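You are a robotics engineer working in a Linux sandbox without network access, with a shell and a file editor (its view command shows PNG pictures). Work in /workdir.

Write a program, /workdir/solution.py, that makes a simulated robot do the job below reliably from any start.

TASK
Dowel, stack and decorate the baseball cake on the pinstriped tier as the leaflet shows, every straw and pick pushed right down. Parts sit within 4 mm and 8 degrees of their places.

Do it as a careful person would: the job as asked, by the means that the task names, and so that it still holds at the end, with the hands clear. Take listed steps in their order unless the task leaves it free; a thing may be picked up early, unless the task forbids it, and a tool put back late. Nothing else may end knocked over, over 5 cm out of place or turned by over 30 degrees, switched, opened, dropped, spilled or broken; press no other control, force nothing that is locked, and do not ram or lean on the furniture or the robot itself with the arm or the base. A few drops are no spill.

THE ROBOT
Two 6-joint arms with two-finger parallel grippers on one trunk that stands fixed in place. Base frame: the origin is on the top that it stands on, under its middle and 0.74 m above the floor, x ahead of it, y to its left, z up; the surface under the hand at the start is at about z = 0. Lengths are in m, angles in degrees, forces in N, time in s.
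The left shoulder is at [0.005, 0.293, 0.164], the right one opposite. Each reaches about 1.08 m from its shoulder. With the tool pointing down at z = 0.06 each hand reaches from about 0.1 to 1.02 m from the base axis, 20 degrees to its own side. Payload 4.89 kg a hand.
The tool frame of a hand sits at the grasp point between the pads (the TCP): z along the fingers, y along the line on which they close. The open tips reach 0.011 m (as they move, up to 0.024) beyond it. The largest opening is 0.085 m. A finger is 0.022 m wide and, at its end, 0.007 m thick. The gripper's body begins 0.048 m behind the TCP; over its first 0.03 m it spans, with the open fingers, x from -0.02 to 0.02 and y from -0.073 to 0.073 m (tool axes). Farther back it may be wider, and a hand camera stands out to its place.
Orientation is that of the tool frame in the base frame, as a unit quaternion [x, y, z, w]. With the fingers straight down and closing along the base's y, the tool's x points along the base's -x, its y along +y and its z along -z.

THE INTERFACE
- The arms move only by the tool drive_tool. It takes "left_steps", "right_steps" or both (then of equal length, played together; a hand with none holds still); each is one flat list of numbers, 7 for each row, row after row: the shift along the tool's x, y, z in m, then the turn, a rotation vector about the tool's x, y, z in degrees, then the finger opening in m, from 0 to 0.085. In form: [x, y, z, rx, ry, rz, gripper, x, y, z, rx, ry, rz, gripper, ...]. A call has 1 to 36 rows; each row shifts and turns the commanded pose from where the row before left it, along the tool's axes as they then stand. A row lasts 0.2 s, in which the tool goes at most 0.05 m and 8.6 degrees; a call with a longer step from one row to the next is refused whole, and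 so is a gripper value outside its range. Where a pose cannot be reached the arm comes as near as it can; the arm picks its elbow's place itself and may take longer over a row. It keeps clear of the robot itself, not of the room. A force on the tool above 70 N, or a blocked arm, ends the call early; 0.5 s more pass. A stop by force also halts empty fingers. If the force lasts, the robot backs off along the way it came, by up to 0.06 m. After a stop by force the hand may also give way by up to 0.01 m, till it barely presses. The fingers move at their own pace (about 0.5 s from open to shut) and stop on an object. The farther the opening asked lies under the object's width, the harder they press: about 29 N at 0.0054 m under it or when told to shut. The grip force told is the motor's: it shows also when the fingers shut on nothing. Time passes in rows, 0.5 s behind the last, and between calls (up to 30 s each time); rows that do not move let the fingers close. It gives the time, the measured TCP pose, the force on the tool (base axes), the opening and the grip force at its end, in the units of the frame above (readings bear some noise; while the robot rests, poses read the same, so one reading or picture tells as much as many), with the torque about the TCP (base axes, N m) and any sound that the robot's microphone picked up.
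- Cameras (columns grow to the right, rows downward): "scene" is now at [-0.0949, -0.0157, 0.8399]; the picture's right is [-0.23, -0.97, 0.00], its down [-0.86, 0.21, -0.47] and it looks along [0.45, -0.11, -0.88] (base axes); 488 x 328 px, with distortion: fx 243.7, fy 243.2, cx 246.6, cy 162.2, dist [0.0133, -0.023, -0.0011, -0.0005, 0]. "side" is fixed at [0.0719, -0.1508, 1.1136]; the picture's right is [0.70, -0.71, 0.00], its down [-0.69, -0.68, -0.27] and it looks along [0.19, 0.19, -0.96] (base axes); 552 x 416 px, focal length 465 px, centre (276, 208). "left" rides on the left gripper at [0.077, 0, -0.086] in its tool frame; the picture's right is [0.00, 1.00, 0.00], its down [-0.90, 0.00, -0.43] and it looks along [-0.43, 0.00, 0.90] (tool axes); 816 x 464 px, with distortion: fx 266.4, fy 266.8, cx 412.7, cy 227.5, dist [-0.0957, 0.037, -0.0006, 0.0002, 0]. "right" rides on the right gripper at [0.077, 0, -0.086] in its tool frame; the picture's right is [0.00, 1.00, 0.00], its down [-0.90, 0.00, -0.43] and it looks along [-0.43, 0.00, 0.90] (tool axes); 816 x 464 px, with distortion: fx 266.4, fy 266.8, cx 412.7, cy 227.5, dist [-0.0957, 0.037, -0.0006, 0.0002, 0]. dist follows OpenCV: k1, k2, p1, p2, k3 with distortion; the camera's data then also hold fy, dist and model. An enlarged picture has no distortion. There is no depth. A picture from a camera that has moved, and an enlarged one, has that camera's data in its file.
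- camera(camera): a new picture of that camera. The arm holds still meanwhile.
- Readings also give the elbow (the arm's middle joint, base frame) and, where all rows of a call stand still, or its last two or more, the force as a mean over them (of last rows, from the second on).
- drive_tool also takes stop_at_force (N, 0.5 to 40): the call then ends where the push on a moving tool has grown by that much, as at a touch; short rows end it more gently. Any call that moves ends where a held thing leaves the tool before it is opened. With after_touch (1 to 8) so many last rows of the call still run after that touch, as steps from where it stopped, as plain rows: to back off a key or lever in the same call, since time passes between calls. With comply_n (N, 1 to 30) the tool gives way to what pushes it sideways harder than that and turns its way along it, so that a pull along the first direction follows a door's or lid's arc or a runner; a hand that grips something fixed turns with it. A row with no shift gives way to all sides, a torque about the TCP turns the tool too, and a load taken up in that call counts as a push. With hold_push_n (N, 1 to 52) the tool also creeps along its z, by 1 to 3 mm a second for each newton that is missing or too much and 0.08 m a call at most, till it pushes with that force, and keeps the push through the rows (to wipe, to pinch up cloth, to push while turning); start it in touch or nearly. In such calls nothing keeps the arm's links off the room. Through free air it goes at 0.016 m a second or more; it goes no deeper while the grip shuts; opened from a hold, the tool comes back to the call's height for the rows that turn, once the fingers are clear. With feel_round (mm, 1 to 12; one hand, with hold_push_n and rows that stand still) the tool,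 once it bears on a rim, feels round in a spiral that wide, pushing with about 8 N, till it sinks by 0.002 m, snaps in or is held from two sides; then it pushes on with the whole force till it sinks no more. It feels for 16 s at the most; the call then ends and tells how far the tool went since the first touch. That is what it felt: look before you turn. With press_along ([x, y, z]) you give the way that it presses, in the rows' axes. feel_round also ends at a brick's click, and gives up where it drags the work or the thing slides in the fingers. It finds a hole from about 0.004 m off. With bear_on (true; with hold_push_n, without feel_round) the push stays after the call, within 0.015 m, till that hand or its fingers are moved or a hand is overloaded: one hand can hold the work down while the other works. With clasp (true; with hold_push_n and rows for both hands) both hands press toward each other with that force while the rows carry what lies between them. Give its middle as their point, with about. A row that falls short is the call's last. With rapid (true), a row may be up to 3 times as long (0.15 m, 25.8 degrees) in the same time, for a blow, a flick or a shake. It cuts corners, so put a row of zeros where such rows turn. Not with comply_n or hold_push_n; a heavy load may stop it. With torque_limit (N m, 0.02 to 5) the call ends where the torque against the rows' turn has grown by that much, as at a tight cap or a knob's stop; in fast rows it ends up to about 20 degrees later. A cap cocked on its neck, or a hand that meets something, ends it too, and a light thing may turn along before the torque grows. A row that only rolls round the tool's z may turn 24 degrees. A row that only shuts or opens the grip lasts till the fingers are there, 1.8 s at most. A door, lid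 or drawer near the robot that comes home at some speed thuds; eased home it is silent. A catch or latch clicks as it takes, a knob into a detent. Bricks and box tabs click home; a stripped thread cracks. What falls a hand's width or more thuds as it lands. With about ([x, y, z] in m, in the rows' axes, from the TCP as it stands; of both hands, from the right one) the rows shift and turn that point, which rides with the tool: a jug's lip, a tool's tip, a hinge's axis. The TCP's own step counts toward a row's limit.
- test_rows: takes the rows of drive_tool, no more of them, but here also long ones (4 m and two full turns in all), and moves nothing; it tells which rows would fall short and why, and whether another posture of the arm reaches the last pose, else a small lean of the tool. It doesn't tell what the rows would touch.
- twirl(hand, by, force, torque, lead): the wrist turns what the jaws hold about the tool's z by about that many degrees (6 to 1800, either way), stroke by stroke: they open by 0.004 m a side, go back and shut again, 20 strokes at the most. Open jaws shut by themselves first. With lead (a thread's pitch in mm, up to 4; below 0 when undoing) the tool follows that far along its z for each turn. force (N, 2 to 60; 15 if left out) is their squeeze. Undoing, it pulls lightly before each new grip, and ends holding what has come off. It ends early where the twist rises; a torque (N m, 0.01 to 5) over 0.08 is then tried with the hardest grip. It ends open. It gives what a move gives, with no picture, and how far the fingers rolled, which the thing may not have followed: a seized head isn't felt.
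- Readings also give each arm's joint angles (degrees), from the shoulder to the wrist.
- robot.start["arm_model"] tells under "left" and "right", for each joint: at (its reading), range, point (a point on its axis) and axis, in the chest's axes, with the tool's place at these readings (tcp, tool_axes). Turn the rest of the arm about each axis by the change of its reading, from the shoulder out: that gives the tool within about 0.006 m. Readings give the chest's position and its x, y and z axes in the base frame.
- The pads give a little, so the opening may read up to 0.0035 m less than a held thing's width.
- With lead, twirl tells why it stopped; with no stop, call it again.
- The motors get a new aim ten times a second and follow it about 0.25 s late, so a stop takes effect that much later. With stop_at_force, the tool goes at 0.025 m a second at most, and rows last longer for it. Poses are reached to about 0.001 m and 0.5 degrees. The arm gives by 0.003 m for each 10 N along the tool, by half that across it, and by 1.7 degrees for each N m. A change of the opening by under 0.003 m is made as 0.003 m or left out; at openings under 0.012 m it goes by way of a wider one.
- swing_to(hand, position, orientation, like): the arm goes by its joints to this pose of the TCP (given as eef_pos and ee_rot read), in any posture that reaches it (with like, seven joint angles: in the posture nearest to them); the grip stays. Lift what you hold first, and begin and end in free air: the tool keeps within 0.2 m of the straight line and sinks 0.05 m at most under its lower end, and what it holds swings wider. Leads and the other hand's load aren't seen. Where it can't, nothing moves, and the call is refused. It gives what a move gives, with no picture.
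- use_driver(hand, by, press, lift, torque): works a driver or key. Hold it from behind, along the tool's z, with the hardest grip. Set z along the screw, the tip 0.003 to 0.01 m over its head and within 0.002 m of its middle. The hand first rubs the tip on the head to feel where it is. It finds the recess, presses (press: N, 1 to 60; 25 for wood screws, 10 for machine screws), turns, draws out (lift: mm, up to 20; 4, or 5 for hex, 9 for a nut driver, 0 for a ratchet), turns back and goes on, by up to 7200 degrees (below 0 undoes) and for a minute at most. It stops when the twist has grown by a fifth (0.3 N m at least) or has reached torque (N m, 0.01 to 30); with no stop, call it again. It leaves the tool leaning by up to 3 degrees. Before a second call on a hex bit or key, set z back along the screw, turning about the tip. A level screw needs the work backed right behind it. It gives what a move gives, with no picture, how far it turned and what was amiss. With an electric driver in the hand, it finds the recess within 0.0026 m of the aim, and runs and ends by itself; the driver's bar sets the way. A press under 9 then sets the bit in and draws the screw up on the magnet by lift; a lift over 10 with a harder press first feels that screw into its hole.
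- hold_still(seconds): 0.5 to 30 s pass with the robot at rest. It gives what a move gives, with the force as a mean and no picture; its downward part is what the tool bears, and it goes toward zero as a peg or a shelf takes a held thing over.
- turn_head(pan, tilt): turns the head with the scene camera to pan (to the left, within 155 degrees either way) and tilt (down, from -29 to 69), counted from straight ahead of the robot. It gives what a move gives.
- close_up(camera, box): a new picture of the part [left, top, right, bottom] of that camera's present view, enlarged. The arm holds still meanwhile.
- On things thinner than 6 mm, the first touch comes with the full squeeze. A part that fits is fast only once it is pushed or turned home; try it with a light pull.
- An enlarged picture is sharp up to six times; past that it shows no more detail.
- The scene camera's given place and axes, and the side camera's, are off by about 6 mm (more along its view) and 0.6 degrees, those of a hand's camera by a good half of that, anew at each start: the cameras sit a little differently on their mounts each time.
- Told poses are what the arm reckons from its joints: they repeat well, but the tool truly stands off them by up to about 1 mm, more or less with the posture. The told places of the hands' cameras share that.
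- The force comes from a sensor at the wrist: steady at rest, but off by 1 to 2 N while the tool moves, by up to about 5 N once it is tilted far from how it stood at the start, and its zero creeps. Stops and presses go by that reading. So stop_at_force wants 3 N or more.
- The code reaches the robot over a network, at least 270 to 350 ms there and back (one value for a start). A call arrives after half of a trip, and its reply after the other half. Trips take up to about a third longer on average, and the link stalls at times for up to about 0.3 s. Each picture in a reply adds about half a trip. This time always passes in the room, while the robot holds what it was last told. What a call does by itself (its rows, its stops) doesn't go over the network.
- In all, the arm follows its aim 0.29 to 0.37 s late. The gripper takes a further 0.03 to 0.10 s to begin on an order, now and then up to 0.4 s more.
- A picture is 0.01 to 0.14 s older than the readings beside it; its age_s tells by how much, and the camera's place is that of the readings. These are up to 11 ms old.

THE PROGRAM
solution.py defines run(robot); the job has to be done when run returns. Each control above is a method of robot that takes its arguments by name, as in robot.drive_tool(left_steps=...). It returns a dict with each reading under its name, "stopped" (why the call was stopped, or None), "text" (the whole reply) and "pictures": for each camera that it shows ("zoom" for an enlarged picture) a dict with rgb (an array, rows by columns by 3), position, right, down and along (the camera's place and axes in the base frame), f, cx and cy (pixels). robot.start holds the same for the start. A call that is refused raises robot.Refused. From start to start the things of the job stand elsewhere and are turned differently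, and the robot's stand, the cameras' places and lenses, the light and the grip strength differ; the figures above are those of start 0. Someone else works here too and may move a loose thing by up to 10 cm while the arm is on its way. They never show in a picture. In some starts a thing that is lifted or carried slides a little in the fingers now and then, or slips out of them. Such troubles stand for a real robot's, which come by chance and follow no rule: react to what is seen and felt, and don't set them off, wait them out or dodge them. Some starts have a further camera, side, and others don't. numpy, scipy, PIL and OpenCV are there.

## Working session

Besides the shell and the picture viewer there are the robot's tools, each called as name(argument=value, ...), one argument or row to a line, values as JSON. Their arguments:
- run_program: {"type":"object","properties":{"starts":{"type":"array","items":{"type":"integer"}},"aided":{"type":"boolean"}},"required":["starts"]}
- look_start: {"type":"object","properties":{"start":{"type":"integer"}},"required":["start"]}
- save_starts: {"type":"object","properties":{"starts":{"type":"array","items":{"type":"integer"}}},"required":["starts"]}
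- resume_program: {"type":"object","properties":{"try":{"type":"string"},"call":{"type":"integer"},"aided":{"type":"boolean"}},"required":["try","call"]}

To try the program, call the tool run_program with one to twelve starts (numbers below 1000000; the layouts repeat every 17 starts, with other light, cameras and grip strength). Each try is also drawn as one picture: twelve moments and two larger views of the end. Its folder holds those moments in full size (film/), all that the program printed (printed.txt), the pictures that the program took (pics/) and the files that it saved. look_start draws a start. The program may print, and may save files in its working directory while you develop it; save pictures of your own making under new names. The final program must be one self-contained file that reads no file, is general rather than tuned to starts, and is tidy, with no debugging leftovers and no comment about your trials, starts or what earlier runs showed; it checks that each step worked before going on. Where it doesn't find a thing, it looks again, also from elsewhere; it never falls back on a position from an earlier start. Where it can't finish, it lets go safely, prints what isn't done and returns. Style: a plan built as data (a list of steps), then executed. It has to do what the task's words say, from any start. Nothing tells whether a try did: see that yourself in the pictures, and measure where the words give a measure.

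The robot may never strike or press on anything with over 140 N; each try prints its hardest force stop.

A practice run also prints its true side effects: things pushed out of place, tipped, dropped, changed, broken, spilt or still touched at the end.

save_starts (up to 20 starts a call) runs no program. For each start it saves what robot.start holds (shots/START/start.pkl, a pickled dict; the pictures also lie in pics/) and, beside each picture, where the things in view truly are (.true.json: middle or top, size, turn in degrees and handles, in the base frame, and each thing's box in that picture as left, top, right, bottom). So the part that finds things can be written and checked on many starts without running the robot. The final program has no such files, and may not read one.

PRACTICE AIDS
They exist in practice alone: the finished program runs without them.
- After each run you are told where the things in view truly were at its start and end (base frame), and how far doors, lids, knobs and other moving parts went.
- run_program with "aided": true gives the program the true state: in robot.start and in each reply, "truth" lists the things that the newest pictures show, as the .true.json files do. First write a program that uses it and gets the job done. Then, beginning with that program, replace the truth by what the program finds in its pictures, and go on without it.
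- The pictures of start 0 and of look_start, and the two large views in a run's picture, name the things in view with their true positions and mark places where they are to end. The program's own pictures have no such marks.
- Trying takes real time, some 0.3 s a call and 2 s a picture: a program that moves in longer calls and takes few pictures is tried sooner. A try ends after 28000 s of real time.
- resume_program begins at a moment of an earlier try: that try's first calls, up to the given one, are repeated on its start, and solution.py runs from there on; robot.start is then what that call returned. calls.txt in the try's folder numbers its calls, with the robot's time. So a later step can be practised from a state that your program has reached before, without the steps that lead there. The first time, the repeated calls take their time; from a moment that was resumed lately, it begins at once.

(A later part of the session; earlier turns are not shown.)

```bash
cd /workdir; cat src/p2_kit.py src/p7_sticks.py
```

```text
# ---------------------------------------------------------------- the kit

BASE_TOP, GRASS_TOP, BALL_TOP, RACK_TOP = 0.107, 0.062, 0.078, 0.04
TOPS = {'base': BASE_TOP, 'grass': GRASS_TOP, 'ball': BALL_TOP, 'rack': RACK_TOP}
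BALL_RADIUS, BALL_MIDDLE, GRASS_RADIUS = 0.046, 0.032, 0.058
RACK_SIZE = (0.189, 0.094)
ROD_HOLE, WIDE_HOLE, NARROW_HOLE, CHAMFER = 0.0068, 0.0063, 0.0033, 0.001


def ring(radius, angles):
    return [radius * toward(angle) for angle in angles]


# Holes in a tier's own frame, whose x points to the front of the cake.
STRAW_HOLES = ring(0.0431, (135, -135, 45, -45))
CANDLE_HOLES = ring(0.086, (0, 32, -32, 64, -64))
PENNANT_HOLES = ring(0.086, (-128, 128))
GRASS_HOLES = ring(0.031, (180, 60, -60))
SLOTS = [np.array([along, across, 0.0]) for across in (0.023, -0.023)
         for along in (-0.069, -0.023, 0.023, 0.069)]


@dataclass
class Stick:
    """A kind of upright part; heights count from its lower end."""
    length: float
    width: float        # between the pads
    stem: float         # radius of the lower end
    racked: float       # height of the lower end in the rack
    sink: float         # how deep it goes into its hole
    grip: float         # height of the TCP on it
    coloured: list      # points that show its colour
    flat: int = 0       # 0: round; else the angle after which it looks the same again


def upright(low, high):
    return [(0, 0, z) for z in np.linspace(low, high, 6)]


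FLAG_CLOTH = [(x, 0, 0.122 + z * (0.055 - x)) for x in (0.012, 0.022, 0.032) for z in (0.0, 0.15)]
STICKS = {
    'long straw': Stick(0.0945, 0.012, 0.006, 0.02, 0.095, 0.0985, upright(0.05, 0.092)),
    'short straw': Stick(0.058, 0.012, 0.006, 0.02, 0.058, 0.062, upright(0.036, 0.056)),
    'rod': Stick(0.187, 0.012, 0.006, 0.005, 0.095, 0.18, upright(0.11, 0.183)),
    'candle': Stick(0.086, 0.013, 0.003, 0.02, 0.022, 0.082, upright(0.05, 0.08)),
    'red pennant': Stick(0.135, 0.006, 0.003, 0.004, 0.022, 0.133, FLAG_CLOTH, 360),
    'yellow pennant': Stick(0.135, 0.006, 0.003, 0.004, 0.022, 0.133, FLAG_CLOTH, 360),
    'star': Stick(0.082, 0.008, 0.003, 0.02, 0.022, 0.076,
                  [(x, 0, 0.062) for x in (-0.012, -0.006, 0, 0.006, 0.012)], 180),
}
RACKS = (['long straw'] * 4 + ['short straw'] * 3 + ['rod'],
         ['candle'] * 5 + ['red pennant', 'yellow pennant', 'star'])

# Rounded upright cylinders (x, y, radius, foot, top, rounding) that cover each thing.
FLAG = [(0.012, 0, 0.008, 0.11, 0.137, 0), (0.028, 0, 0.008, 0.118, 0.137, 0),
        (0.046, 0, 0.009, 0.125, 0.137, 0)]
SHAPES = {
    'base': [(0, 0, 0.101, 0, BASE_TOP, 0), (0, 0, 0.123, 0, 0.01, 0)],
    'grass': [(0, 0, GRASS_RADIUS, 0, GRASS_TOP, 0), (0, 0, 0.067, 0, 0.008, 0)],
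    'ball': [(0, 0, 0.047, -0.015, 0.079, 0.047)],
    'rack': [(slot[0], slot[1], 0.032, 0, RACK_TOP, 0) for slot in SLOTS],
    **{kind: [(0, 0, stick.width / 2, 0, stick.length, 0)] for kind, stick in STICKS.items()},
}
SHAPES['red pennant'] += FLAG
SHAPES['yellow pennant'] += FLAG
SHAPES['star'] += [(side * 0.013, 0, 0.008, 0.043, 0.072, 0) for side in (1, -1)]


@dataclass(eq=False)
class Thing:
    kind: str
    foot: np.ndarray
    yaw: float = 0.0
    on: 'Thing' = None          # the rack or tier that carries it

    @property
    def placed(self):
        return self.on is not None and self.on.kind != 'rack'

    def point(self, local, z=0.0):
        return self.foot + turn('z', self.yaw) @ np.asarray(local, float) + z * UP

    @property
    def top(self):
        return self.point((0, 0, TOPS[self.kind] if self.kind in TOPS else STICKS[self.kind].length))

    def posts(self):
        return [post(self.point((x, y, 0)), radius, self.foot[2] + top, self.foot[2] + foot, rounding)
                for x, y, radius, foot, top, rounding in SHAPES[self.kind]]

    def as_load(self, position, axes):
        """Balls that cover the thing, in the frame of a tool that holds it at this pose."""
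        balls = []
        for x, y, radius, foot, top, _ in self.posts():
            half = min(radius, (top - foot) / 2)
            for z in np.linspace(foot + half, top - half, int((top - foot) / max(radius, 0.012)) + 1):
                balls.append((*(axes.T @ (np.array([x, y, z]) - position)), radius))
        return np.array(balls)


# ---------------------------------------------------------------- straws, rod and picks

STICK_OPENING, STICK_PINCH, HOVER = 0.03, 0.005, 0.014
FLAG_PLAY = np.array([0, 4, -4, 8, -8])       # how far a flag may stand askew between the pads
DITHER = [np.zeros(3)] * 2 + ring(0.0014, (0, 180, 90, 270)) + ring(0.0028, range(0, 360, 60))


@dataclass
class Seat:
    """Where a kind of stick belongs: a hole of a tier, and the stick's turn against the tier."""
    kind: str
    tier: str
    hole: np.ndarray
    turn: float = 0.0

    def mouth(self, rig):
        return rig.the(self.tier).point(self.hole, TOPS[self.tier])

    def yaw(self, rig):
        return rig.the(self.tier).yaw + self.turn

    def occupant(self, rig):
        return next((stick for stick in rig.all(self.kind, placed=True)
                     if apart(stick.foot, self.mouth(rig)) < 0.008), None)

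    def fill(self, rig, stick):
        stick.foot = self.mouth(rig) - STICKS[self.kind].sink * UP
        stick.on, stick.yaw = rig.the(self.tier), self.yaw(rig)


def stick_job(rig, seat, stick):
    kind, mouth = STICKS[stick.kind], seat.mouth(rig)
    pick = Visit(stick.foot + kind.grip * UP, max(RACK_TOP - kind.racked + 0.015, 0.045), STICK_OPENING,
                 [stick.top - 0.003 * UP], [stick])
    depth = min(kind.sink, kind.grip - finger_reach(0) - 0.002)
    place = Visit(mouth + (kind.grip - depth) * UP, depth + HOVER, kind.width + 0.012,
                  [mouth + 0.003 * UP], [stick], rig.the(seat.tier))
    if not kind.flat:
        return Job(pick, place)
    turns = seat.yaw(rig) - stick.yaw + np.arange(0, 360, kind.flat)
    if stick.kind == 'star':
        return Job(pick, place, stick.yaw + np.array([0, 180]), turns)
    return Job(pick, place, stick.yaw + 180 + FLAG_PLAY, turns, yaw_costs=abs(FLAG_PLAY) / 2)


def spare_sticks(rig, kind):
    """Those still in their rack, first the ones that are most in the right arm's way."""
    return sorted(rig.all(kind, placed=False), key=lambda stick: rig.right.arm.distance(stick.foot))


def rehearse_stick(rig, seat):
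    if seat.occupant(rig):
        return 0.0
    for stick in spare_sticks(rig, seat.kind):
        cost = least_cost(rig, stick_job(rig, seat, stick))
        if np.isfinite(cost):
            seat.fill(rig, stick)
            return cost
    return np.inf


def plan_stick(rig, seat):
    trouble = Trouble(f'no {seat.kind} is left')
    for stick in spare_sticks(rig, seat.kind):
        try:
            return stick, choose_stance(rig, stick_job(rig, seat, stick))
        except Trouble as error:
            trouble = error
    raise trouble


def take_stick(stance, stick):
    """Draws the stick out of its rack."""
    hand, kind = stance.hand, STICKS[stick.kind]
    hand.opening = STICK_OPENING
    hand.travel(stance.picking[-1])
    view = close_up(hand, [stick.top, stick.top - 0.03 * UP], 0.035)
    seen, score = fit_stick(view, stick)
    keepv(view, 'pre_' + stick.kind, stick=stick.foot, yaw=stick.yaw, kind=stick.kind)  # dev
    note('pre', stick.kind, round(score, 2), round(likeness([view], seen), 2), ((seen.foot - stick.foot)[:2] * 1000).round(1))  # dev
    if score < 0.3 or likeness([view], seen) < 0.3:
        raise Trouble(f'the {stick.kind} is not where it was')
    stick.foot = seen.foot
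    spot, above = stick.foot + kind.grip * UP, hand.position[2]
    hand.go(at_height(spot, above - 0.008), stance.pick_axes)
    touched = hand.feel(spot, stance.pick_axes, step=0.005, force=5)
    if not touched:
        hand.grip(kind.width - STICK_PINCH)
    note('grip', touched, hand.width, hand.squeeze)  # dev
    if touched or not hand.gripping or abs(hand.width - kind.width) > 0.004:
        hand.release(STICK_OPENING)
        hand.go(at_height(hand.position, above))
        raise Trouble(f'the fingers have missed the {stick.kind}')
    hand.take(stick)
    hand.rise(stance.job.pick.rise, step=0.015)


def aim_stick(hand, mouth):
    """Looks at the held stick's end and at the hole; gives the hole as seen, or None."""
    stem, tip = STICKS[hand.held.kind].stem, hand.held_foot
    view = close_up(hand, [tip + 0.025 * UP, mouth], 0.018)
    keepv(view, 'aim_' + hand.held.kind, tip=tip, hole=mouth, kind=hand.held.kind)  # dev
    seen = fit_tip(view, tip, stem)
    if seen is not None:
        hand.note_foot(seen)
    return fit_hole(view, mouth, stem + 0.0003, hand.held_foot, stem)


def enter_hole(hand, axes, mouth):
    """Puts the held stick's end into the hole that is seen near `mouth`; gives where that hole is."""
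    mouth = aim_stick(hand, mouth)
    if mouth is None:
        raise Trouble('the hole is not where it was')
    for offset in DITHER:
        if not hand.feel(mouth + 0.006 * UP - axes @ hand.hold, axes, step=0.002):
            aim_stick(hand, mouth)
            for force in (3, 5):
                hand.feel(mouth + offset - 0.008 * UP - axes @ hand.hold, axes, step=0.0007, force=force)
                note('entry', force, ((hand.held_foot - mouth) * 1000).round(1))  # dev
                if hand.held_foot[2] < mouth[2] - 0.0052:
                    return mouth
                if hand.held_foot[2] > mouth[2] + 0.001:
                    break
        if hand.held_foot[2] > mouth[2] + 0.001:
            hand.note_foot(at_height(hand.held_foot, mouth[2] - 0.001))
        hand.rise(mouth[2] + 0.005 - hand.held_foot[2], step=0.004)
    raise Trouble(f'the {hand.held.kind} does not find its hole')


def push_home(hand, axes, mouth):
    """Pushes a pick down till it bottoms, and a straw as far as the fingers can follow it."""
    kind, level = STICKS[hand.held.kind], mouth - axes @ hand.hold
    limit = kind.grip - finger_reach(0) - 0.002
    easy = limit if limit < kind.sink else kind.sink - 0.009
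    hand.feel(level - easy * UP, axes, step=0.003, force=4)
    for force in (4, 5.5):
        if limit > kind.sink or level[2] - hand.position[2] < limit - 0.002:
            hand.feel(level - min(kind.sink + 0.008, limit) * UP, axes, force=force)
        depth = level[2] - hand.position[2]
        note('home', round(depth * 1000, 1), bool(hand.rig.state['stopped']))  # dev
        if depth > min(kind.sink, limit) - 0.007:
            return
    raise Trouble(f'the {hand.held.kind} does not go down')


def return_stick(stance):
    """Stands the held stick in its rack again."""
    hand, stick, place = stance.hand, stance.hand.held, stance.job.place
    if apart(hand.position, place.spot) < 0.01:
        hand.go(at_height(hand.position, place.spot[2] + place.rise), step=0.008)
    hand.travel(stance.picking[-1])
    slot = min((stick.on.point(slot, RACK_TOP) for slot in SLOTS), key=lambda slot: apart(slot, stick.foot))
    stick.foot = at_height(enter_hole(hand, stance.pick_axes, slot), stick.foot[2])
    hand.feel(stick.foot - stance.pick_axes @ hand.hold, step=0.002, force=4)
    hand.release(STICK_OPENING)
    hand.rise(stance.job.pick.rise)


def insert_stick(stance, mouth):
    """Sets the held stick into a hole and lets go; gives where the hole was seen."""
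    hand, axes = stance.hand, stance.place_axes
    hand.travel(stance.placing[-1])
    mouth = enter_hole(hand, axes, mouth)
    push_home(hand, axes, mouth)
    hand.release(STICKS[hand.held.kind].width + 0.012)
    return mouth


def press_straw(hand, straw):
    """Presses a straw flush with the shut finger tips."""
    above = hand.position
    hand.grip(0.004)
    flush = straw.top + finger_reach(0) * UP
    hand.feel(flush + 0.024 * UP, step=0.004)
    hand.feel(flush + 0.0005 * UP, force=5)
    hand.go(above)


def check_stick(hand, stick):
    """Makes sure by a close picture that the stick stands in its hole, and a straw flush."""
    for _ in range(3):
        view = close_up(hand, [stick.top, stick.top - 0.02 * UP], 0.03)
        keepv(view, 'after_' + stick.kind, stick=stick.foot, yaw=stick.yaw, kind=stick.kind)  # dev
        if 'straw' in stick.kind:
            pride = straw_pride(view, stick)
            note('pride', pride)  # dev
            if pride is None:
                break
            if pride < 0.0025:
                return
            press_straw(hand, stick)
        else:
            seen, score = fit_stick(view, stick)
            note('stands', round(score, 2), round(likeness([view], seen), 2), ((seen.foot - stick.foot)[:2] * 1000).round(1))  # dev
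            if score > 0.25 and likeness([view], seen) > 0.2:
                return
            break
    raise Trouble(f'the {stick.kind} is not seen to be home')


def set_stick(rig, seat):
    stick = seat.occupant(rig)
    if stick:
        hand = go_and_look(rig.hands, stick.top, 0.15, tilts=(20, 30, 10), ignore=rig.things)
        check_stick(hand, stick)
        return
    stick, stance = plan_stick(rig, seat)
    hand = stance.hand
    try:
        take_stick(stance, stick)
        mouth = insert_stick(stance, seat.mouth(rig))
    except Trouble:
        if hand.held and hand.gripping:
            return_stick(stance)
        raise
    seat.fill(rig, stick)
    stick.foot = at_height(mouth, stick.foot[2])
    hand.rise(0.04)
    check_stick(hand, stick)
    note('true', brief(sorted(tr(rig, stick.kind.split()[-1]), key=lambda t: apart(t['centre'], mouth))[:1]), mouth)  # dev
```

```bash
cd /workdir; cat src/p3_motion.py
```

```text
# ---------------------------------------------------------------- moving

def eased(effort):
    """Where the rows end along a path, given the rows that it needs up to each of its points."""
    count = int(np.ceil(effort[-1])) + 2
    rise = np.arange(1, count + 1)
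    speed = np.minimum(np.minimum(rise, rise[::-1]), 3)
    return np.interp(np.cumsum(speed) / speed.sum() * effort[-1], effort,
                     np.linspace(0, 1, len(effort)))


def rotation_between(a, b):
    """The turn from axes a to axes b, as a rotation vector in a's axes (degrees)."""
    return Rotation.from_matrix(np.swapaxes(a, -1, -2) @ b).as_rotvec(degrees=True)


class Hand:
    """One arm with its gripper and camera."""

    def __init__(self, rig, name):
        self.rig, self.name, self.arm = rig, name, Arm(name)
        self.opening = float(np.clip(self.width, 0, 0.085))
        self.held = self.load = self.hold = None
        self.mount = np.zeros(6)
        self.grey = None

    def _read(self, key):
        return np.array(self.rig.state[f'{self.name}_{key}'], float)

    position = property(lambda self: self._read('eef_pos'))
    axes = property(lambda self: Rotation.from_quat(self._read('ee_rot')).as_matrix())
    joints = property(lambda self: np.delete(self._read('joint angles'), 2))
    force = property(lambda self: self._read('wrist_force'))
    width = property(lambda self: float(self._read('grip_width')))
    squeeze = property(lambda self: float(self._read('grasp_force')))
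    gripping = property(lambda self: self.squeeze > 2 and self.width > 0.003)
    partner = property(lambda self: next(h for h in self.rig.hands if h is not self))
    held_foot = property(lambda self: self.position + self.axes @ self.hold)

    def take(self, thing):
        """Notes that the thing now rides with this hand."""
        self.held, self.load = thing, thing.as_load(self.position, self.axes)
        self.note_foot(thing.foot)

    def note_foot(self, foot):
        self.hold = self.axes.T @ (foot - self.position)

    def release(self, opening):
        self.held = self.load = None
        self.grip(opening)

    def obstacle(self, joints=None):
        """The arm as balls, for the other arm to avoid."""
        centres, radii, _ = self.arm.body(self.joints if joints is None else joints,
                                          self.opening, self.load)
        return centres.reshape(-1, 3), np.tile(radii, len(centres))

    def space(self, ignore=(), partner=True):
        posts = [p for thing in self.rig.things if thing not in (*ignore, self.held) for p in thing.posts()]
        return Space(self.arm, self.rig.room, posts + [self.partner.arm.column()],
                     self.partner.obstacle() if partner else None)

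    def between(self, position, axes, shares):
        """Rows (position, axes, opening) at these shares of the straight way to a pose."""
        origin, first = self.position, self.axes
        twist = rotation_between(first, axes)
        return [(origin + share * (position - origin),
                 first @ Rotation.from_rotvec(share * twist, degrees=True).as_matrix(), self.opening)
                for share in shares]

    def along(self, path, pace=1.0):
        """Rows that follow a list of postures."""
        rows = []
        for a, b in zip(path, path[1:]):
            dense = np.linspace(a, b, 120)
            positions, axes = self.arm.poses(dense)
            steps = np.maximum.reduce([
                np.linalg.norm(np.diff(positions, axis=0), axis=1) / 0.045,
                np.linalg.norm(rotation_between(axes[:-1], axes[1:]), axis=1) / 8,
                np.full(119, abs(b - a).max() / 119 / 9 + 1e-9)])
            shares = eased(np.r_[0, np.cumsum(steps)] / pace)
            rows += [(*pose, self.opening) for pose in zip(*self.arm.poses(a + np.outer(shares, b - a)))]
        return rows

    def follow(self, rows, settle=2, **options):
        """Drives through the rows; gives why it stopped early, or None."""
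        return self.rig.drive({self: rows + rows[-1:] * settle}, **options)

    def line(self, position, axes=None, step=0.03, **options):
        axes = self.axes if axes is None else axes
        effort = max(np.linalg.norm(position - self.position) / step,
                     np.linalg.norm(rotation_between(self.axes, axes)) / 6, 1e-6)
        return self.follow(self.between(position, axes, eased(np.array([0, effort]))), **options)

    def check(self, stopped):
        """Raises if the held thing is gone, or if more than its sliding has stopped the move."""
        if self.held and not self.gripping:
            raise Trouble(f'the {self.held.kind} has slipped out')
        if stopped and 'left the tool' not in stopped:
            raise Trouble(stopped)

    def go(self, position, axes=None, step=0.03, **options):
        """Goes along a straight line through free air."""
        for _ in range(4):
            stopped = self.line(position, axes, step, **options)
            self.check(stopped)
            if not stopped:
                return

    def rise(self, height, step=0.03):
        self.go(self.position + height * UP, step=step)

    def feel(self, position, axes=None, step=0.001, force=3):
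        """Goes toward a place till it is there or touches something; tells whether it touched."""
        for _ in range(4):
            stopped = self.line(position, axes, step, stop_at_force=force)
            if not stopped or 'left the tool' not in stopped:
                break
            self.check(stopped)
        return bool(stopped)

    def way_to(self, joints, ignore=(), partner=True):
        return self.space(ignore, partner).route(self.joints, joints, self.opening, self.load)

    def travel(self, joints, ignore=(), pace=1.0, shoo=True):
        """Goes to a posture by a free way; with `shoo` the other arm makes way if it has to."""
        for _ in range(4):
            path, slack = self.way_to(joints, ignore)
            if shoo and slack < -0.003:
                alone, better = self.way_to(joints, ignore, partner=False)
                if better > slack + 0.002:
                    self.partner.make_way(densely(alone)[::-3])
                    path, slack = self.way_to(joints, ignore)
            if path is None:
                raise Trouble(f'no free way for the {self.name} arm')
            self.check(self.follow(self.along(path, pace)))
            if np.linalg.norm(self.arm.poses(joints)[0][0] - self.position) < 0.004:
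                return
        raise Trouble(f'the {self.name} arm falls short of its goal')

    def grip(self, opening):
        self.opening = float(opening)
        return self.follow([(self.position, self.axes, self.opening)], settle=1)

    def rest_postures(self):
        grid = itertools.product(range(-60, 101, 16), (-50, -35, -20, -5, 10), (30, 55, 80, 105, 125))
        joints = np.array([(q1, q2, q3, q2 + q3, 90, np.clip(self.joints[5], -90, 90))
                           for q1, q2, q3 in grid], float)
        positions = self.arm.poses(joints)[0]
        reach = np.linalg.norm((positions * self.arm.mirror - Arm.SHOULDER)[:, :2], axis=1)
        ahead = Arm.UPPER * np.sin(np.radians(joints[:, 1])) + Arm.FORE * np.sin(np.radians(joints[:, 3]))
        return joints[(positions[:, 2] > 0.38) & (reach > 0.2) & (ahead > 0.04)]

    def make_way(self, postures):
        """Moves clear of these postures of the other arm, if it is in their way."""
        self.keep_clear(*self.partner.obstacle(postures))

    def keep_clear(self, *needed):
        """Goes to a rest posture away from these balls (centres, radii), if the arm is near them."""
        def room_left(joints):
            centres, radii, _ = self.arm.body(joints, self.opening)
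            return np.array([gap_between(c, radii, *needed).min() for c in centres])

        now = room_left(self.joints)[0]
        if now > 0.06:
            return
        space, rests = self.space(), self.rest_postures()
        floor = np.minimum(space.gaps(self.joints, self.opening)[0], 0.015) - 0.001
        rests = rests[(space.gaps(rests, self.opening) >= floor).all(1)]
        rests = rests[space.shoulder_gap(self.joints[0], rests[:, 0]) >= min(floor[HOUSING], 0.005)]
        room = room_left(rests)
        merit = np.minimum(room, 0.06) * 10 + np.minimum(room, 0.15) - abs(rests - self.joints).max(1) * 5e-4
        for index in [i for i in np.argsort(-merit) if room[i] > now + 0.005][:8]:
            path, _ = self.way_to(rests[index])
            if path is not None:
                self.check(self.follow(self.along(path)))
                return


class Rig:
    """The robot, its newest readings, and what it knows of the bench."""

    def __init__(self, robot):
        self.robot, self.state = robot, dict(robot.start)
        self.room, self.things = Room(), []
        self.wide_views, self.mistaken, self.barred_ways = [], [], []
        self.lenses = robot.start['pictures']
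        self.left, self.right = self.hands = Hand(self, 'left'), Hand(self, 'right')

    def call(self, control, **arguments):
        try:
            reply = getattr(self.robot, control)(**arguments)
        except self.robot.Refused as refusal:
            raise Trouble(f'{control} refused: {refusal}') from refusal
        self.state.update(reply)
        return reply

    def drive(self, moves, **options):
        """Plays rows of poses for one hand or both; gives why it stopped early, or None."""
        count, steps = max(map(len, moves.values())), {}
        for hand, rows in moves.items():
            position, axes, steps[hand] = hand.position, hand.axes, []
            for goal, goal_axes, opening in rows + rows[-1:] * (count - len(rows)):
                steps[hand].append([*(axes.T @ (goal - position)),
                                    *rotation_between(axes, goal_axes), opening])
                position, axes = goal, goal_axes
        for first in range(0, count, 36):
            chunk = {f'{hand.name}_steps': np.round(rows[first:first + 36], 6).ravel().tolist()
                     for hand, rows in steps.items()}
            stopped = self.call('drive_tool', **chunk, **options)['stopped']
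            if stopped:
                return stopped
        return None

    def all(self, kind, placed=None):
        return [t for t in self.things if t.kind == kind and placed in (None, t.placed)]

    def riders(self, thing):
        """Everything that the thing carries."""
        return [r for t in self.things if t.on is thing for r in (t, *self.riders(t))]

    def shift(self, thing, seen):
        """Notes that the thing, with all that it carries, stands as seen."""
        old, twist = thing.foot, seen.yaw - thing.yaw
        for moved in (thing, *self.riders(thing)):
            moved.foot = seen.foot + turn('z', twist) @ (moved.foot - old)
            moved.yaw += twist

    def the(self, kind):
        found = self.all(kind)
        if not found:
            raise Trouble(f'the {kind} has not been found')
        return found[0]


# ---------------------------------------------------------------- choosing how to stand

ROUND_YAWS = np.arange(0.0, 360.0, 10.0)
TILTS = (0, -8, 8, -16, 16, -24, 24, -32, 32)


@dataclass
class Visit:
    """An upright stroke of the tool, with what the camera has to see from its top."""
    spot: np.ndarray            # TCP at the lower end
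    rise: float
    opening: float
    sights: list                # points that must be in view from the top
    ignore: list = field(default_factory=list)
    onto: Thing = None          # the finger tips may come right down to this thing
    aside: float = 0.0          # the TCP stands this far from the spot toward the camera's side
    back: float = 0.0           # and this far back along the fingers
    unseen: list = ()           # further things that do not count as hiding the sights

    def tcp(self, axes):
        return self.spot + self.aside * unit(axes[..., 0] * [1, 1, 0]) - self.back * axes[..., 2]

    def postures(self, arm, axes):
        """Joint angles by orientation and level."""
        levels = self.tcp(axes)[:, None] + np.outer(np.linspace(0, self.rise, 3), UP)
        return arm.solve(levels.reshape(-1, 3), np.repeat(axes, 3, axis=0)).reshape(len(axes), 3, 6)

    def costs(self, hand, axes, partner=True):
        """For each orientation: 0 with room to spare, rising as it gets tight; inf if blocked."""
        joints = self.postures(hand.arm, axes)
        space = hand.space(self.ignore, partner)
        shoulder = space.shoulder_gap(hand.joints[0], joints[:, 0, 0])
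        if self.onto:
            space = hand.space([*self.ignore, self.onto], partner)
            space.posts += [(x, y, r, foot, top - 0.016, 0) for x, y, r, foot, top, _ in self.onto.posts()]
        gap = space.gaps(joints.reshape(-1, 6), self.opening).reshape(len(axes), 3, -1).min(1)
        gap[:, HOUSING] = np.minimum(gap[:, HOUSING], shoulder)
        cost = ((np.maximum(0.015 - gap, 0) / 0.005) ** 2).sum(1)
        cost += np.maximum(30 - joints[:, :, 2].min(1), 0) / 10
        cost += np.maximum(abs(joints[:, :, 5]).max(1) - 155, 0) / 10
        cost[(gap < LEAST_GAP + 0.0005).any(1)] = np.inf
        space = hand.space([*self.ignore, *self.unseen], partner)
        for index in np.flatnonzero(np.isfinite(cost)):
            camera = self.tcp(axes[index]) + self.rise * UP + axes[index] @ CAMERA
            if not in_sight(space, joints[index, -1], camera, self.sights):
                cost[index] += 8
        return np.where(np.isfinite(cost), cost, np.inf)


def in_sight(space, joints, camera, targets):
    """Whether neither a thing nor an arm stands between the camera and the targets."""
    if not len(targets):
        return True
    rays = np.concatenate([np.linspace(camera, target, 24)[2:-2] for target in targets])
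    centres, radii, groups = space.arm.body(joints, 0.0)
    arms = [(centres[0, groups <= UPPER_ARM], radii[groups <= UPPER_ARM])]
    arms += [space.other] if space.other is not None else []
    return (gap_to_posts(rays, space.posts).min() > 0.004
            and all(gap_between(rays, 0.0, *balls).min() > 0.005 for balls in arms))


@dataclass
class Job:
    """Taking a thing and setting it down, with the ways to hold the tool that suit it."""
    pick: Visit
    place: Visit
    yaws: tuple = tuple(ROUND_YAWS)     # of the tool when it takes the thing
    turns: list = None                  # from there to setting it down; None for any
    tilts: tuple = TILTS
    tilt_axis: str = 'y'
    yaw_costs: tuple = 0.0

    def axes(self, yaws, tilt):
        return np.array([fingers_down(yaw) for yaw in yaws]) @ turn(self.tilt_axis, tilt)


@dataclass
class Stance:
    """How one hand does a job."""
    job: Job
    hand: Hand
    cost: float
    pick_axes: np.ndarray
    place_axes: np.ndarray

    picking = property(lambda self: self.job.pick.postures(self.hand.arm, self.pick_axes[None])[0])
    placing = property(lambda self: self.job.place.postures(self.hand.arm, self.place_axes[None])[0])


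def best_stance(hand, job, partner):
    """The hand's cheapest stance for the job, or None."""
    best = None
    for tilt in job.tilts:
        if best and best.cost <= abs(tilt) / 12:
            break
        pick_axes = job.axes(job.yaws, tilt)
        pick_cost = job.pick.costs(hand, pick_axes, partner) + job.yaw_costs
        if not np.isfinite(pick_cost).any():
            continue
        place_axes = job.axes(ROUND_YAWS if job.turns is None else np.add.outer(job.turns, job.yaws).ravel(), tilt)
        cost = pick_cost[:, None] + job.place.costs(hand, place_axes, partner) + abs(tilt) / 12
        if job.turns is not None:
            cost[np.tile(np.eye(len(job.yaws)) == 0, len(job.turns))] = np.inf
        rolls = [np.nan_to_num(visit.postures(hand.arm, axes)[:, 0, 5])
                 for visit, axes in ((job.pick, pick_axes), (job.place, place_axes))]
        cost += (abs(rolls[0] - hand.joints[5])[:, None] + abs(rolls[0][:, None] - rolls[1])) / 400
        i, j = np.unravel_index(np.argmin(cost), cost.shape)
        if np.isfinite(cost[i, j]) and (best is None or cost[i, j] < best.cost):
            best = Stance(job, hand, cost[i, j], pick_axes[i], place_axes[j])
    return best


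def least_cost(rig, job):
    stances = filter(None, (best_stance(hand, job, partner=False) for hand in rig.hands))
    return min((stance.cost for stance in stances), default=np.inf)


def choose_stance(rig, job):
    """Chooses the hand and its stance, and has the other arm make way for it."""
    stances = filter(None, (best_stance(hand, job, partner=False) for hand in rig.hands))
    for stance in sorted(stances, key=lambda s: s.cost + 3 * s.hand.arm.distance(job.pick.spot)):
        hand, picking, placing = stance.hand, stance.picking, stance.placing
        hand.partner.make_way(np.concatenate([picking, placing, np.linspace(picking[-1], placing[-1], 8),
                                              np.linspace(hand.joints, picking[-1], 6)]))
        stance = best_stance(hand, job, partner=True)
        if stance and hand.way_to(stance.picking[-1], partner=False)[0] is not None:
            note('stance', hand.name, round(stance.cost, 1), round(np.degrees(np.arccos(min(1, -stance.pick_axes[2, 2])))))  # dev
            return stance
    raise Trouble('no arm can get there')
```

```bash
cd /workdir; cat src/p9z_plan.py src/dev.py src/p4_view.py; ls runs/038_start41
```

```text
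# ---------------------------------------------------------------- the plan

@dataclass
class Step:
    name: str
    perform: callable
    rehearse: callable = None
    arguments: tuple = ()
    concerns: tuple = ()        # what is looked at anew before another attempt
    attempts: int = 4


def stick_steps(kind, tier, holes, turn=0.0):
    return [Step(f'{kind} {number}' if len(holes) > 1 else kind, set_stick, rehearse_stick,
                 (Seat(kind, tier, hole, turn),), (kind, 'base', tier))
            for number, hole in enumerate(holes, 1)]


PLAN = [
    Step('finding the parts', find_things, attempts=2),
    Step('checking the cameras', check_cameras),
    Step('measuring the parts', measure_things),
    *stick_steps('long straw', 'base', STRAW_HOLES),
    *stick_steps('rod', 'base', [np.zeros(3)]),
    Step('grass tier', stack_grass, rehearse_grass, concerns=('base',), attempts=8),
    *stick_steps('short straw', 'grass', GRASS_HOLES),
    Step('ball', stack_ball, rehearse_ball, concerns=('base',), attempts=8),
    *stick_steps('candle', 'base', CANDLE_HOLES),
    *stick_steps('red pennant', 'base', PENNANT_HOLES[:1], -90),
    *stick_steps('yellow pennant', 'base', PENNANT_HOLES[1:], 90),
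    *stick_steps('star', 'ball', [np.zeros(3)], 90),
]


def let_go(rig):
    """Sets down whatever a hand still holds, on what lies under it."""
    for hand in rig.hands:
        if hand.held and hand.gripping:
            hand.feel(at_height(hand.position, 0.03), step=0.002)
        if hand.held:
            hand.release(min(hand.width + 0.02, 0.085))
            hand.rise(0.05)


def review(rig, kinds):
    """Looks anew at these tiers, and at the racks of these sticks."""
    for kind in dict.fromkeys(kinds):
        things = rig.all(kind) if kind in TOPS else [stick.on for stick in rig.all(kind, placed=False)]
        for thing in things[:1]:
            try:
                examine(rig.hands, thing)
            except Trouble as trouble:
                print(trouble)


def clear_hands(rig):
    """Lets go, and takes any hand that is near the cake up and away."""
    let_go(rig)
    for hand, base in itertools.product(rig.hands, rig.all('base')):
        hand.keep_clear(base.foot + np.outer((0.05, 0.15, 0.25), UP), np.full(3, 0.14))


def achieve(rig, steps):
    """Tries the first of the steps till it has worked; tells whether it has."""
    step = steps[0]
    for attempt in range(step.attempts):
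        note('==', step.name)  # dev
        try:
            if attempt:
                let_go(rig)
                review(rig, step.concerns)
            if step.rehearse:
                make_room(rig, steps)
            step.perform(rig, *step.arguments)
            save_world(rig, 'w_' + step.name.replace(' ', '_'))  # dev
            return True
        except Trouble as trouble:
            print(f'{step.name}: {trouble}')
            note('TROUBLE', trouble)  # dev
    return False


def run(robot):
    rig = Rig(robot)
    DEV['rig'] = rig  # dev
    left_to_do = list(PLAN)
    left_to_do = DEV.get('resume', lambda rig, steps: steps)(rig, left_to_do)  # dev
    while left_to_do and achieve(rig, left_to_do):
        left_to_do.pop(0)
    try:
        clear_hands(rig)
    except Trouble as trouble:
        print(f'clearing the hands: {trouble}')
    print('not done: ' + ', '.join(step.name for step in left_to_do) if left_to_do else 'done')


import pickle, time
np.set_printoptions(precision=4, suppress=True, linewidth=170, legacy='1.25')
DEV = dict(n=0, rig=None, log=None)
def note(*a):
    if DEV['log'] is None: DEV['log'] = open('log.txt', 'w')
    print('%4.0f' % (DEV['rig'].state['time_s'] if DEV['rig'] else 0), *a, file=DEV['log'], flush=True)
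def tr(rig, *names):
    t = rig.state.get('truth') or []
    t = t['things'] if isinstance(t, dict) else t
    return [x for x in t if any(n in x['name'] for n in names)]
def brief(ts): return ' '.join('%s%s y%s t%s z%s' % (t['name'][:4], t['centre'], t['yaw'], t['tilt'], t['foot_top_z']) for t in ts)
def keepv(view, name, **more):
    d = {k: x for k, x in view.__dict__.items() if k not in ('tones', '_logs')}; d['rgb'] = cv2.imencode('.png', view.rgb[:, :, ::-1])[1]
    DEV['n'] += 1
    pickle.dump(dict(view=d, truth=DEV['rig'] and DEV['rig'].state.get('truth'), **more), open('%03d_%s.pkl' % (DEV['n'], name.replace(' ', '_')), 'wb'))
def save_world(rig, name):
    ts = rig.things
    pickle.dump(dict(things=[(t.kind, t.foot, t.yaw, ts.index(t.on) if t.on else None) for t in ts], room=astuple(rig.room), lenses={k: dict(p, rgb=np.array(p['rgb'].shape)) for k, p in rig.lenses.items() if k in ('left', 'right')},
                     hands=[(h.mount, h.grey, h.opening) for h in rig.hands], time=rig.state['time_s']), open(name + '.world', 'wb'))
def load_world(rig, w):
    rig.things = [Thing(k, np.array(f), y) for k, f, y, _ in w['things']]
    for t, x in zip(rig.things, w['things']): t.on = None if x[3] is None else rig.things[x[3]]
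    rig.room = Room(*w['room']); rig.lenses = {k: dict(p, rgb=np.zeros(p['rgb'], np.uint8) if p['rgb'].ndim == 1 else p['rgb']) for k, p in w['lenses'].items()}
    for h, x in zip(rig.hands, w['hands']): h.mount, h.grey, h.opening = x


# ---------------------------------------------------------------- cameras

CAMERA_AXES = np.array([[0.0, 1.0, 0.0], [-0.902, 0.0, -0.432], [-0.432, 0.0, 0.902]])
CLEAR_RAY = np.array([-np.sin(np.radians(10)), 0.0, np.cos(np.radians(10))])
TONES = np.array([[1 / 3, 1 / 3, 1 / 3], [1, 0, -1], [-0.5, 1, -0.5]], np.float32)
LIGHT, WARM, GREEN = range(3)
LOOK_TILTS = (10, 20, 0, 30, -10, 42, -22)


class View:
    """A hand camera's picture, with its geometry corrected by what is known of the mount."""

    def __init__(self, picture, hand):
        self.rgb = np.ascontiguousarray(picture['rgb'])
        self.focus = np.array([picture['f'], picture.get('fy', picture['f'])], float)
        self.middle = np.array([picture['cx'], picture['cy']], float)
        self.lens = np.array(picture.get('dist', np.zeros(5)), float)
        self.told = (np.array(picture['position'], float),
                     np.array([picture['right'], picture['down'], picture['along']], float))
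        self.tcp, self.name = hand.position, hand.name  # dev
        self.tool, self.grey = hand.axes, hand.grey
        self.remount(hand.mount)

    @cached_property
    def _logs(self):
        return np.log(cv2.GaussianBlur(self.rgb.astype(np.float32), (0, 0), 0.7) + 10) @ TONES.T

    def measure_grey(self):
        """The tones of the bench, from a wide picture's part that is clear of the fingers."""
        return np.median(self._logs[:len(self.rgb) * 5 // 9], axis=(0, 1))

    @cached_property
    def tones(self):
        """Brightness, warmth and greenness, as log ratios to the bench's grey."""
        return self._logs - self.grey

    def slopes(self, blur):
        """How the tones change to the right and downward, over one blur width."""
        smooth = cv2.GaussianBlur(self.tones * np.float32([1, 1, 1.5]), (0, 0), blur)
        return [slope * blur for slope in np.gradient(smooth, axis=(1, 0))]

    def remount(self, mount):
        """Applies a shift (m) and a turn (rad) of the camera, both in the tool's axes."""
        self.origin = self.told[0] + self.tool @ mount[:3]
        self.axes = self.told[1] @ Rotation.from_rotvec(self.tool @ mount[3:]).as_matrix().T

    def project(self, points):
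        local = (np.asarray(points, float) - self.origin) @ self.axes.T
        flat = local[..., :2] / np.maximum(local[..., 2:], 1e-3)
        square = np.minimum((flat ** 2).sum(-1, keepdims=True), 4.0)
        return self.middle + self.focus * flat * (1 + self.lens[0] * square + self.lens[1] * square ** 2)

    def rays(self, pixels):
        bent = flat = (np.asarray(pixels, float) - self.middle) / self.focus
        for _ in range(8):
            square = (flat ** 2).sum(-1, keepdims=True)
            flat = bent / (1 + self.lens[0] * square + self.lens[1] * square ** 2)
        return flat @ self.axes[:2] + self.axes[2]

    def on_level(self, pixels, z):
        rays = self.rays(pixels)
        return self.origin + rays * (z - self.origin[2]) / rays[..., 2:]

    def pixel_size(self, point):
        return float((point - self.origin) @ self.axes[2] / self.focus[0])

    def holds(self, points, border=2):
        pixels = self.project(points)
        return ((pixels >= border) & (pixels < np.array(self.rgb.shape[1::-1]) - border)).all(-1)

    def clear_of_fingers(self, points):
        local = (points - self.origin) @ self.tool
        return local[..., 0] > -0.66 * local[..., 2]

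    def sample(self, image, points):
        """The values of an image of this view where the points appear."""
        pixels = self.project(points).astype(np.float32)
        flat = pixels.reshape(-1, 2)
        table = np.resize(flat, (len(flat) // 1000 + 1, 1000, 2))
        values = cv2.remap(image, table, None, cv2.INTER_LINEAR, borderMode=cv2.BORDER_REPLICATE)
        return values.reshape(-1, *image.shape[2:])[:len(flat)].reshape(*pixels.shape[:-1], *image.shape[2:])


def picture(hand):
    return View(hand.rig.call('camera', camera=hand.name)['pictures'][hand.name], hand)


def close_up(hand, points, margin):
    """An enlarged picture that holds the points and `margin` metres around them."""
    lens = hand.rig.lenses[hand.name]
    axes = CAMERA_AXES @ hand.axes.T
    wide = View(dict(lens, position=hand.position + hand.axes @ CAMERA,
                     right=axes[0], down=axes[1], along=axes[2]), hand)
    points = np.atleast_2d(points)
    pixels, pad = wide.project(points), margin / wide.pixel_size(points.mean(0))
    low, high = pixels.min(0) - pad, pixels.max(0) + pad
    size = np.array(wide.rgb.shape[1::-1], float)
    box = size * np.clip(((high - low) / size).max(), 1 / 6, 1)
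    corner = np.clip((low + high - box) / 2, 0, size - box)
    return zoom(hand, [*corner, *(corner + box)])


def zoom(hand, box):
    reply = hand.rig.call('close_up', camera=hand.name, box=[int(round(v)) for v in box])
    return View(reply['pictures']['zoom'], hand)


def viewpoint(hand, target, distance, yaws, tilts, ignore, partner):
    """The cheapest posture that has the target in the part of the picture clear of the fingers."""
    best = (np.inf, None)
    for rank, tilt in enumerate(tilts):
        if best[0] <= rank:
            break
        offset = -fingers_down(0, tilt) @ (CAMERA + distance * CLEAR_RAY)
        visit = Visit(target + offset[2] * UP, 0.0, hand.opening, [target], aside=offset[0], unseen=ignore)
        axes = np.array([fingers_down(yaw, tilt) for yaw in yaws])
        joints = visit.postures(hand.arm, axes)[:, 0]
        cost = visit.costs(hand, axes, partner) + rank + np.nan_to_num(abs(joints - hand.joints)).max(1) / 100
        if cost.min() < best[0]:
            best = (cost.min(), joints[cost.argmin()])
    return best


def go_and_look(hands, target, distance, yaws=ROUND_YAWS, tilts=LOOK_TILTS, ignore=()):
    """Takes one of the hands to where its camera sees the target; gives that hand."""
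    options = [(*viewpoint(hand, target, distance, yaws, tilts, ignore, False), hand) for hand in hands]
    for cost, joints, hand in sorted(options, key=lambda option: option[0] + 6 * option[2].arm.distance(target)):
        if np.isfinite(cost):
            hand.partner.make_way(np.linspace(hand.joints, joints, 8))
            cost, joints = viewpoint(hand, target, distance, yaws, tilts, ignore, True)
        if np.isfinite(cost):
            hand.travel(joints)
            return hand
    raise Trouble('no camera can get there')
001_glance_left.pkl
002_glance_right.pkl
003_cal_left.pkl
004_cal_left.pkl
005_cal_left.pkl
006_cal_right.pkl
007_cal_right.pkl
008_cal_right.pkl
009_examine_rack.pkl
010_examine_ball.pkl
011_examine_base.pkl
012_examine_grass.pkl
013_examine_rack.pkl
014_leaflet.pkl
015_pre_long_straw.pkl
016_aim_long_straw.pkl
017_aim_long_straw.pkl
018_after_long_straw.pkl
019_pre_long_straw.pkl
020_aim_long_straw.pkl
021_aim_long_straw.pkl
022_after_long_straw.pkl
023_pre_long_straw.pkl
024_aim_long_straw.pkl
025_aim_long_straw.pkl
026_after_long_straw.pkl
027_pre_long_straw.pkl
028_aim_long_straw.pkl
029_aim_long_straw.pkl
030_after_long_straw.pkl
031_pre_rod.pkl
032_aim_rod.pkl
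033_aim_rod.pkl
034_after_rod.pkl
035_examine_grass.pkl
036_clasp.pkl
037_clasp.pkl
038_held_grass.pkl
039_held_grass.pkl
040_held_grass.pkl
041_examine_grass.pkl
042_pre_short_straw.pkl
043_aim_short_straw.pkl
044_aim_short_straw.pkl
045_after_short_straw.pkl
046_pre_short_straw.pkl
047_aim_short_straw.pkl
048_aim_short_straw.pkl
049_after_short_straw.pkl
050_pre_short_straw.pkl
051_aim_short_straw.pkl
052_aim_short_straw.pkl
053_after_short_straw.pkl
054_examine_ball.pkl
055_rod_top.pkl
056_pre_ball.pkl
057_pre_ball.pkl
058_examine_ball.pkl
059_pre_candle.pkl
060_aim_candle.pkl
061_aim_candle.pkl
062_after_candle.pkl
063_pre_candle.pkl
064_aim_candle.pkl
065_aim_candle.pkl
066_after_candle.pkl
067_pre_candle.pkl
068_aim_candle.pkl
069_aim_candle.pkl
070_after_candle.pkl
071_pre_candle.pkl
072_aim_candle.pkl
073_aim_candle.pkl
074_after_candle.pkl
075_pre_candle.pkl
076_aim_candle.pkl
077_aim_candle.pkl
078_after_candle.pkl
079_pre_red_pennant.pkl
080_aim_red_pennant.pkl
081_aim_red_pennant.pkl
082_after_red_pennant.pkl
083_pre_yellow_pennant.pkl
084_aim_yellow_pennant.pkl
085_aim_yellow_pennant.pkl
086_after_yellow_pennant.pkl
087_pre_star.pkl
088_aim_star.pkl
089_aim_star.pkl
090_after_star.pkl
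calls.txt
film
film.png
log.txt
pics
printed.txt
solution.py
w_ball.world
w_candle_1.world
w_candle_2.world
w_candle_3.world
w_candle_4.world
w_candle_5.world
w_checking_the_cameras.world
w_finding_the_parts.world
w_grass_tier.world
w_long_straw_1.world
w_long_straw_2.world
w_long_straw_3.world
w_long_straw_4.world
w_measuring_the_parts.world
w_red_pennant.world
w_rod.world
w_short_straw_1.world
w_short_straw_2.world
w_short_straw_3.world
w_star.world
w_yellow_pennant.world
```

```bash
cd /workdir; tail -70 runs/038_start41/log.txt | cut -c1-260; cat runs/038_start41/printed.txt | tail -20
```

```text
 690 pre candle 0.72 1.0 [ 0.4 -0.8]
 697 grip False 0.0128 17.7
 707 tip 0.5 [(0.2, 1.08), (-4.4, 1.13)] 0.2
 707 hole 1.06 [ 0.2 -0.7] 0.27
 710 tip 0.37 [(0.2, 1.2), (-3.2, 1.2)] 0.3
 710 hole 1.11 [0.  0.2] 0.37
 716 entry 3 [ 0.2 -0.4 -8.6]
 722 home 22.0 True
 726 stands 0.87 1.0 [ 2.6 -3.7]
 726 true bat [0.28, -0.179, 0.128] y85.0 t3 z[0.085, 0.172] [ 0.2791 -0.1767  0.107 ]
 726 == candle 4
 726 stance right 1.3 0
 733 pre candle 0.66 1.0 [-0.4 -0.6]
 740 grip False 0.0128 17.9
 750 tip 0.53 [(0.7, 0.29), (-0.7, 0.23), (-3.5, 0.18)] -0.3
 750 hole 1.05 [-0.1  0.1] 0.05
 753 tip 0.31 [(2.3, 1.11), (-3.0, 1.14)] 0.2
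 753 hole 1.05 [-0.1  0.1] 0.27
 760 entry 3 [-0.2  0.8 -7.9]
 765 home 21.9 True
 769 stands 0.92 1.0 [-0.6  0.1]
 769 true bat [0.313, -0.301, 0.128] y-95.0 t0 z[0.085, 0.171] [ 0.3141 -0.2987  0.107 ]
 769 == candle 5
 769 stance right 1.0 8
 775 pre candle 0.87 1.0 [ 0.  -0.3]
 783 grip False 0.0128 17.6
 793 tip 0.47 [(0.8, 0.99), (-4.6, 0.84)] -1.1
 793 hole 1.15 [-0.2  0.1] 0.27
 796 tip 0.36 [(-0.4, 1.24), (-3.5, 1.32)] -0.2
 796 hole 1.11 [ 0.1 -0.2] 0.37
 802 entry 3 [ 0.2 -0.2 -8. ]
 808 home 21.8 True
 812 stands 0.94 1.0 [-0.1 -0.8]
 812 true bat [0.314, -0.147, 0.128] y-165.0 t0 z[0.085, 0.171] [ 0.314  -0.1442  0.107 ]
 812 == red pennant
 812 stance right 0.3 0
 817 pre red pennant 0.68 1.0 [-1.7  4.5]
 825 grip False 0.004 26.4
 832 tip 0.37 [(-3.3, 0.51)] -1.6
 832 hole 1.16 [-0.3 -0.2] 0.4
 836 tip 0.24 [(0.2, 0.57), (-2.2, 1.17)] -0.1
 836 hole 1.14 [0. 0.] 0.4
 842 entry 3 [ 0.2  0.2 -8.1]
 848 home 23.0 True
 852 stands 0.43 0.95 [-1.4  6.2]
 852 true  [ 0.4045 -0.1539  0.107 ]
 852 == yellow pennant
 852 stance right 0.4 0
 859 pre yellow pennant 0.65 1.0 [-0.1 -4.5]
 866 grip False 0.0035 26.2
 873 tip 0.38 [(-4.1, 0.61)] 1.9
 873 hole 1.07 [-0.4 -0.6] 0.53
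 877 tip 0.34 [(-0.1, 0.39), (-2.9, 1.06)] -0.4
 877 hole 1.1 [ 0.1 -0.1] 0.37
 883 entry 3 [ 0.5  0.  -8.3]
 889 home 23.2 True
 892 stands 0.27 1.0 [ 0.3 -6.2]
 892 true  [ 0.4045 -0.2899  0.107 ]
 892 == star
 892 stance right 0.3 0
 898 pre star 0.69 1.0 [-0.6 -0.2]
 905 grip False 0.0073 15.6
 912 tip 0.21 [(1.2, 0.3), (-1.5, 0.2)] 0.7
 912 hole 0.73 [-0.8 -0.3] 0.0
 915 tip 0.3 [(-0.1, 0.91), (-4.2, 0.97)] 0.1
 915 hole 0.86 [0.2 0.4] 0.33
 922 entry 3 [ 0.5  0.3 -8.2]
 927 home 22.0 True
 931 stands 0.77 1.0 [ 0.7 -1.7]
 931 true  [ 0.3513 -0.2223  0.247 ]
done
```

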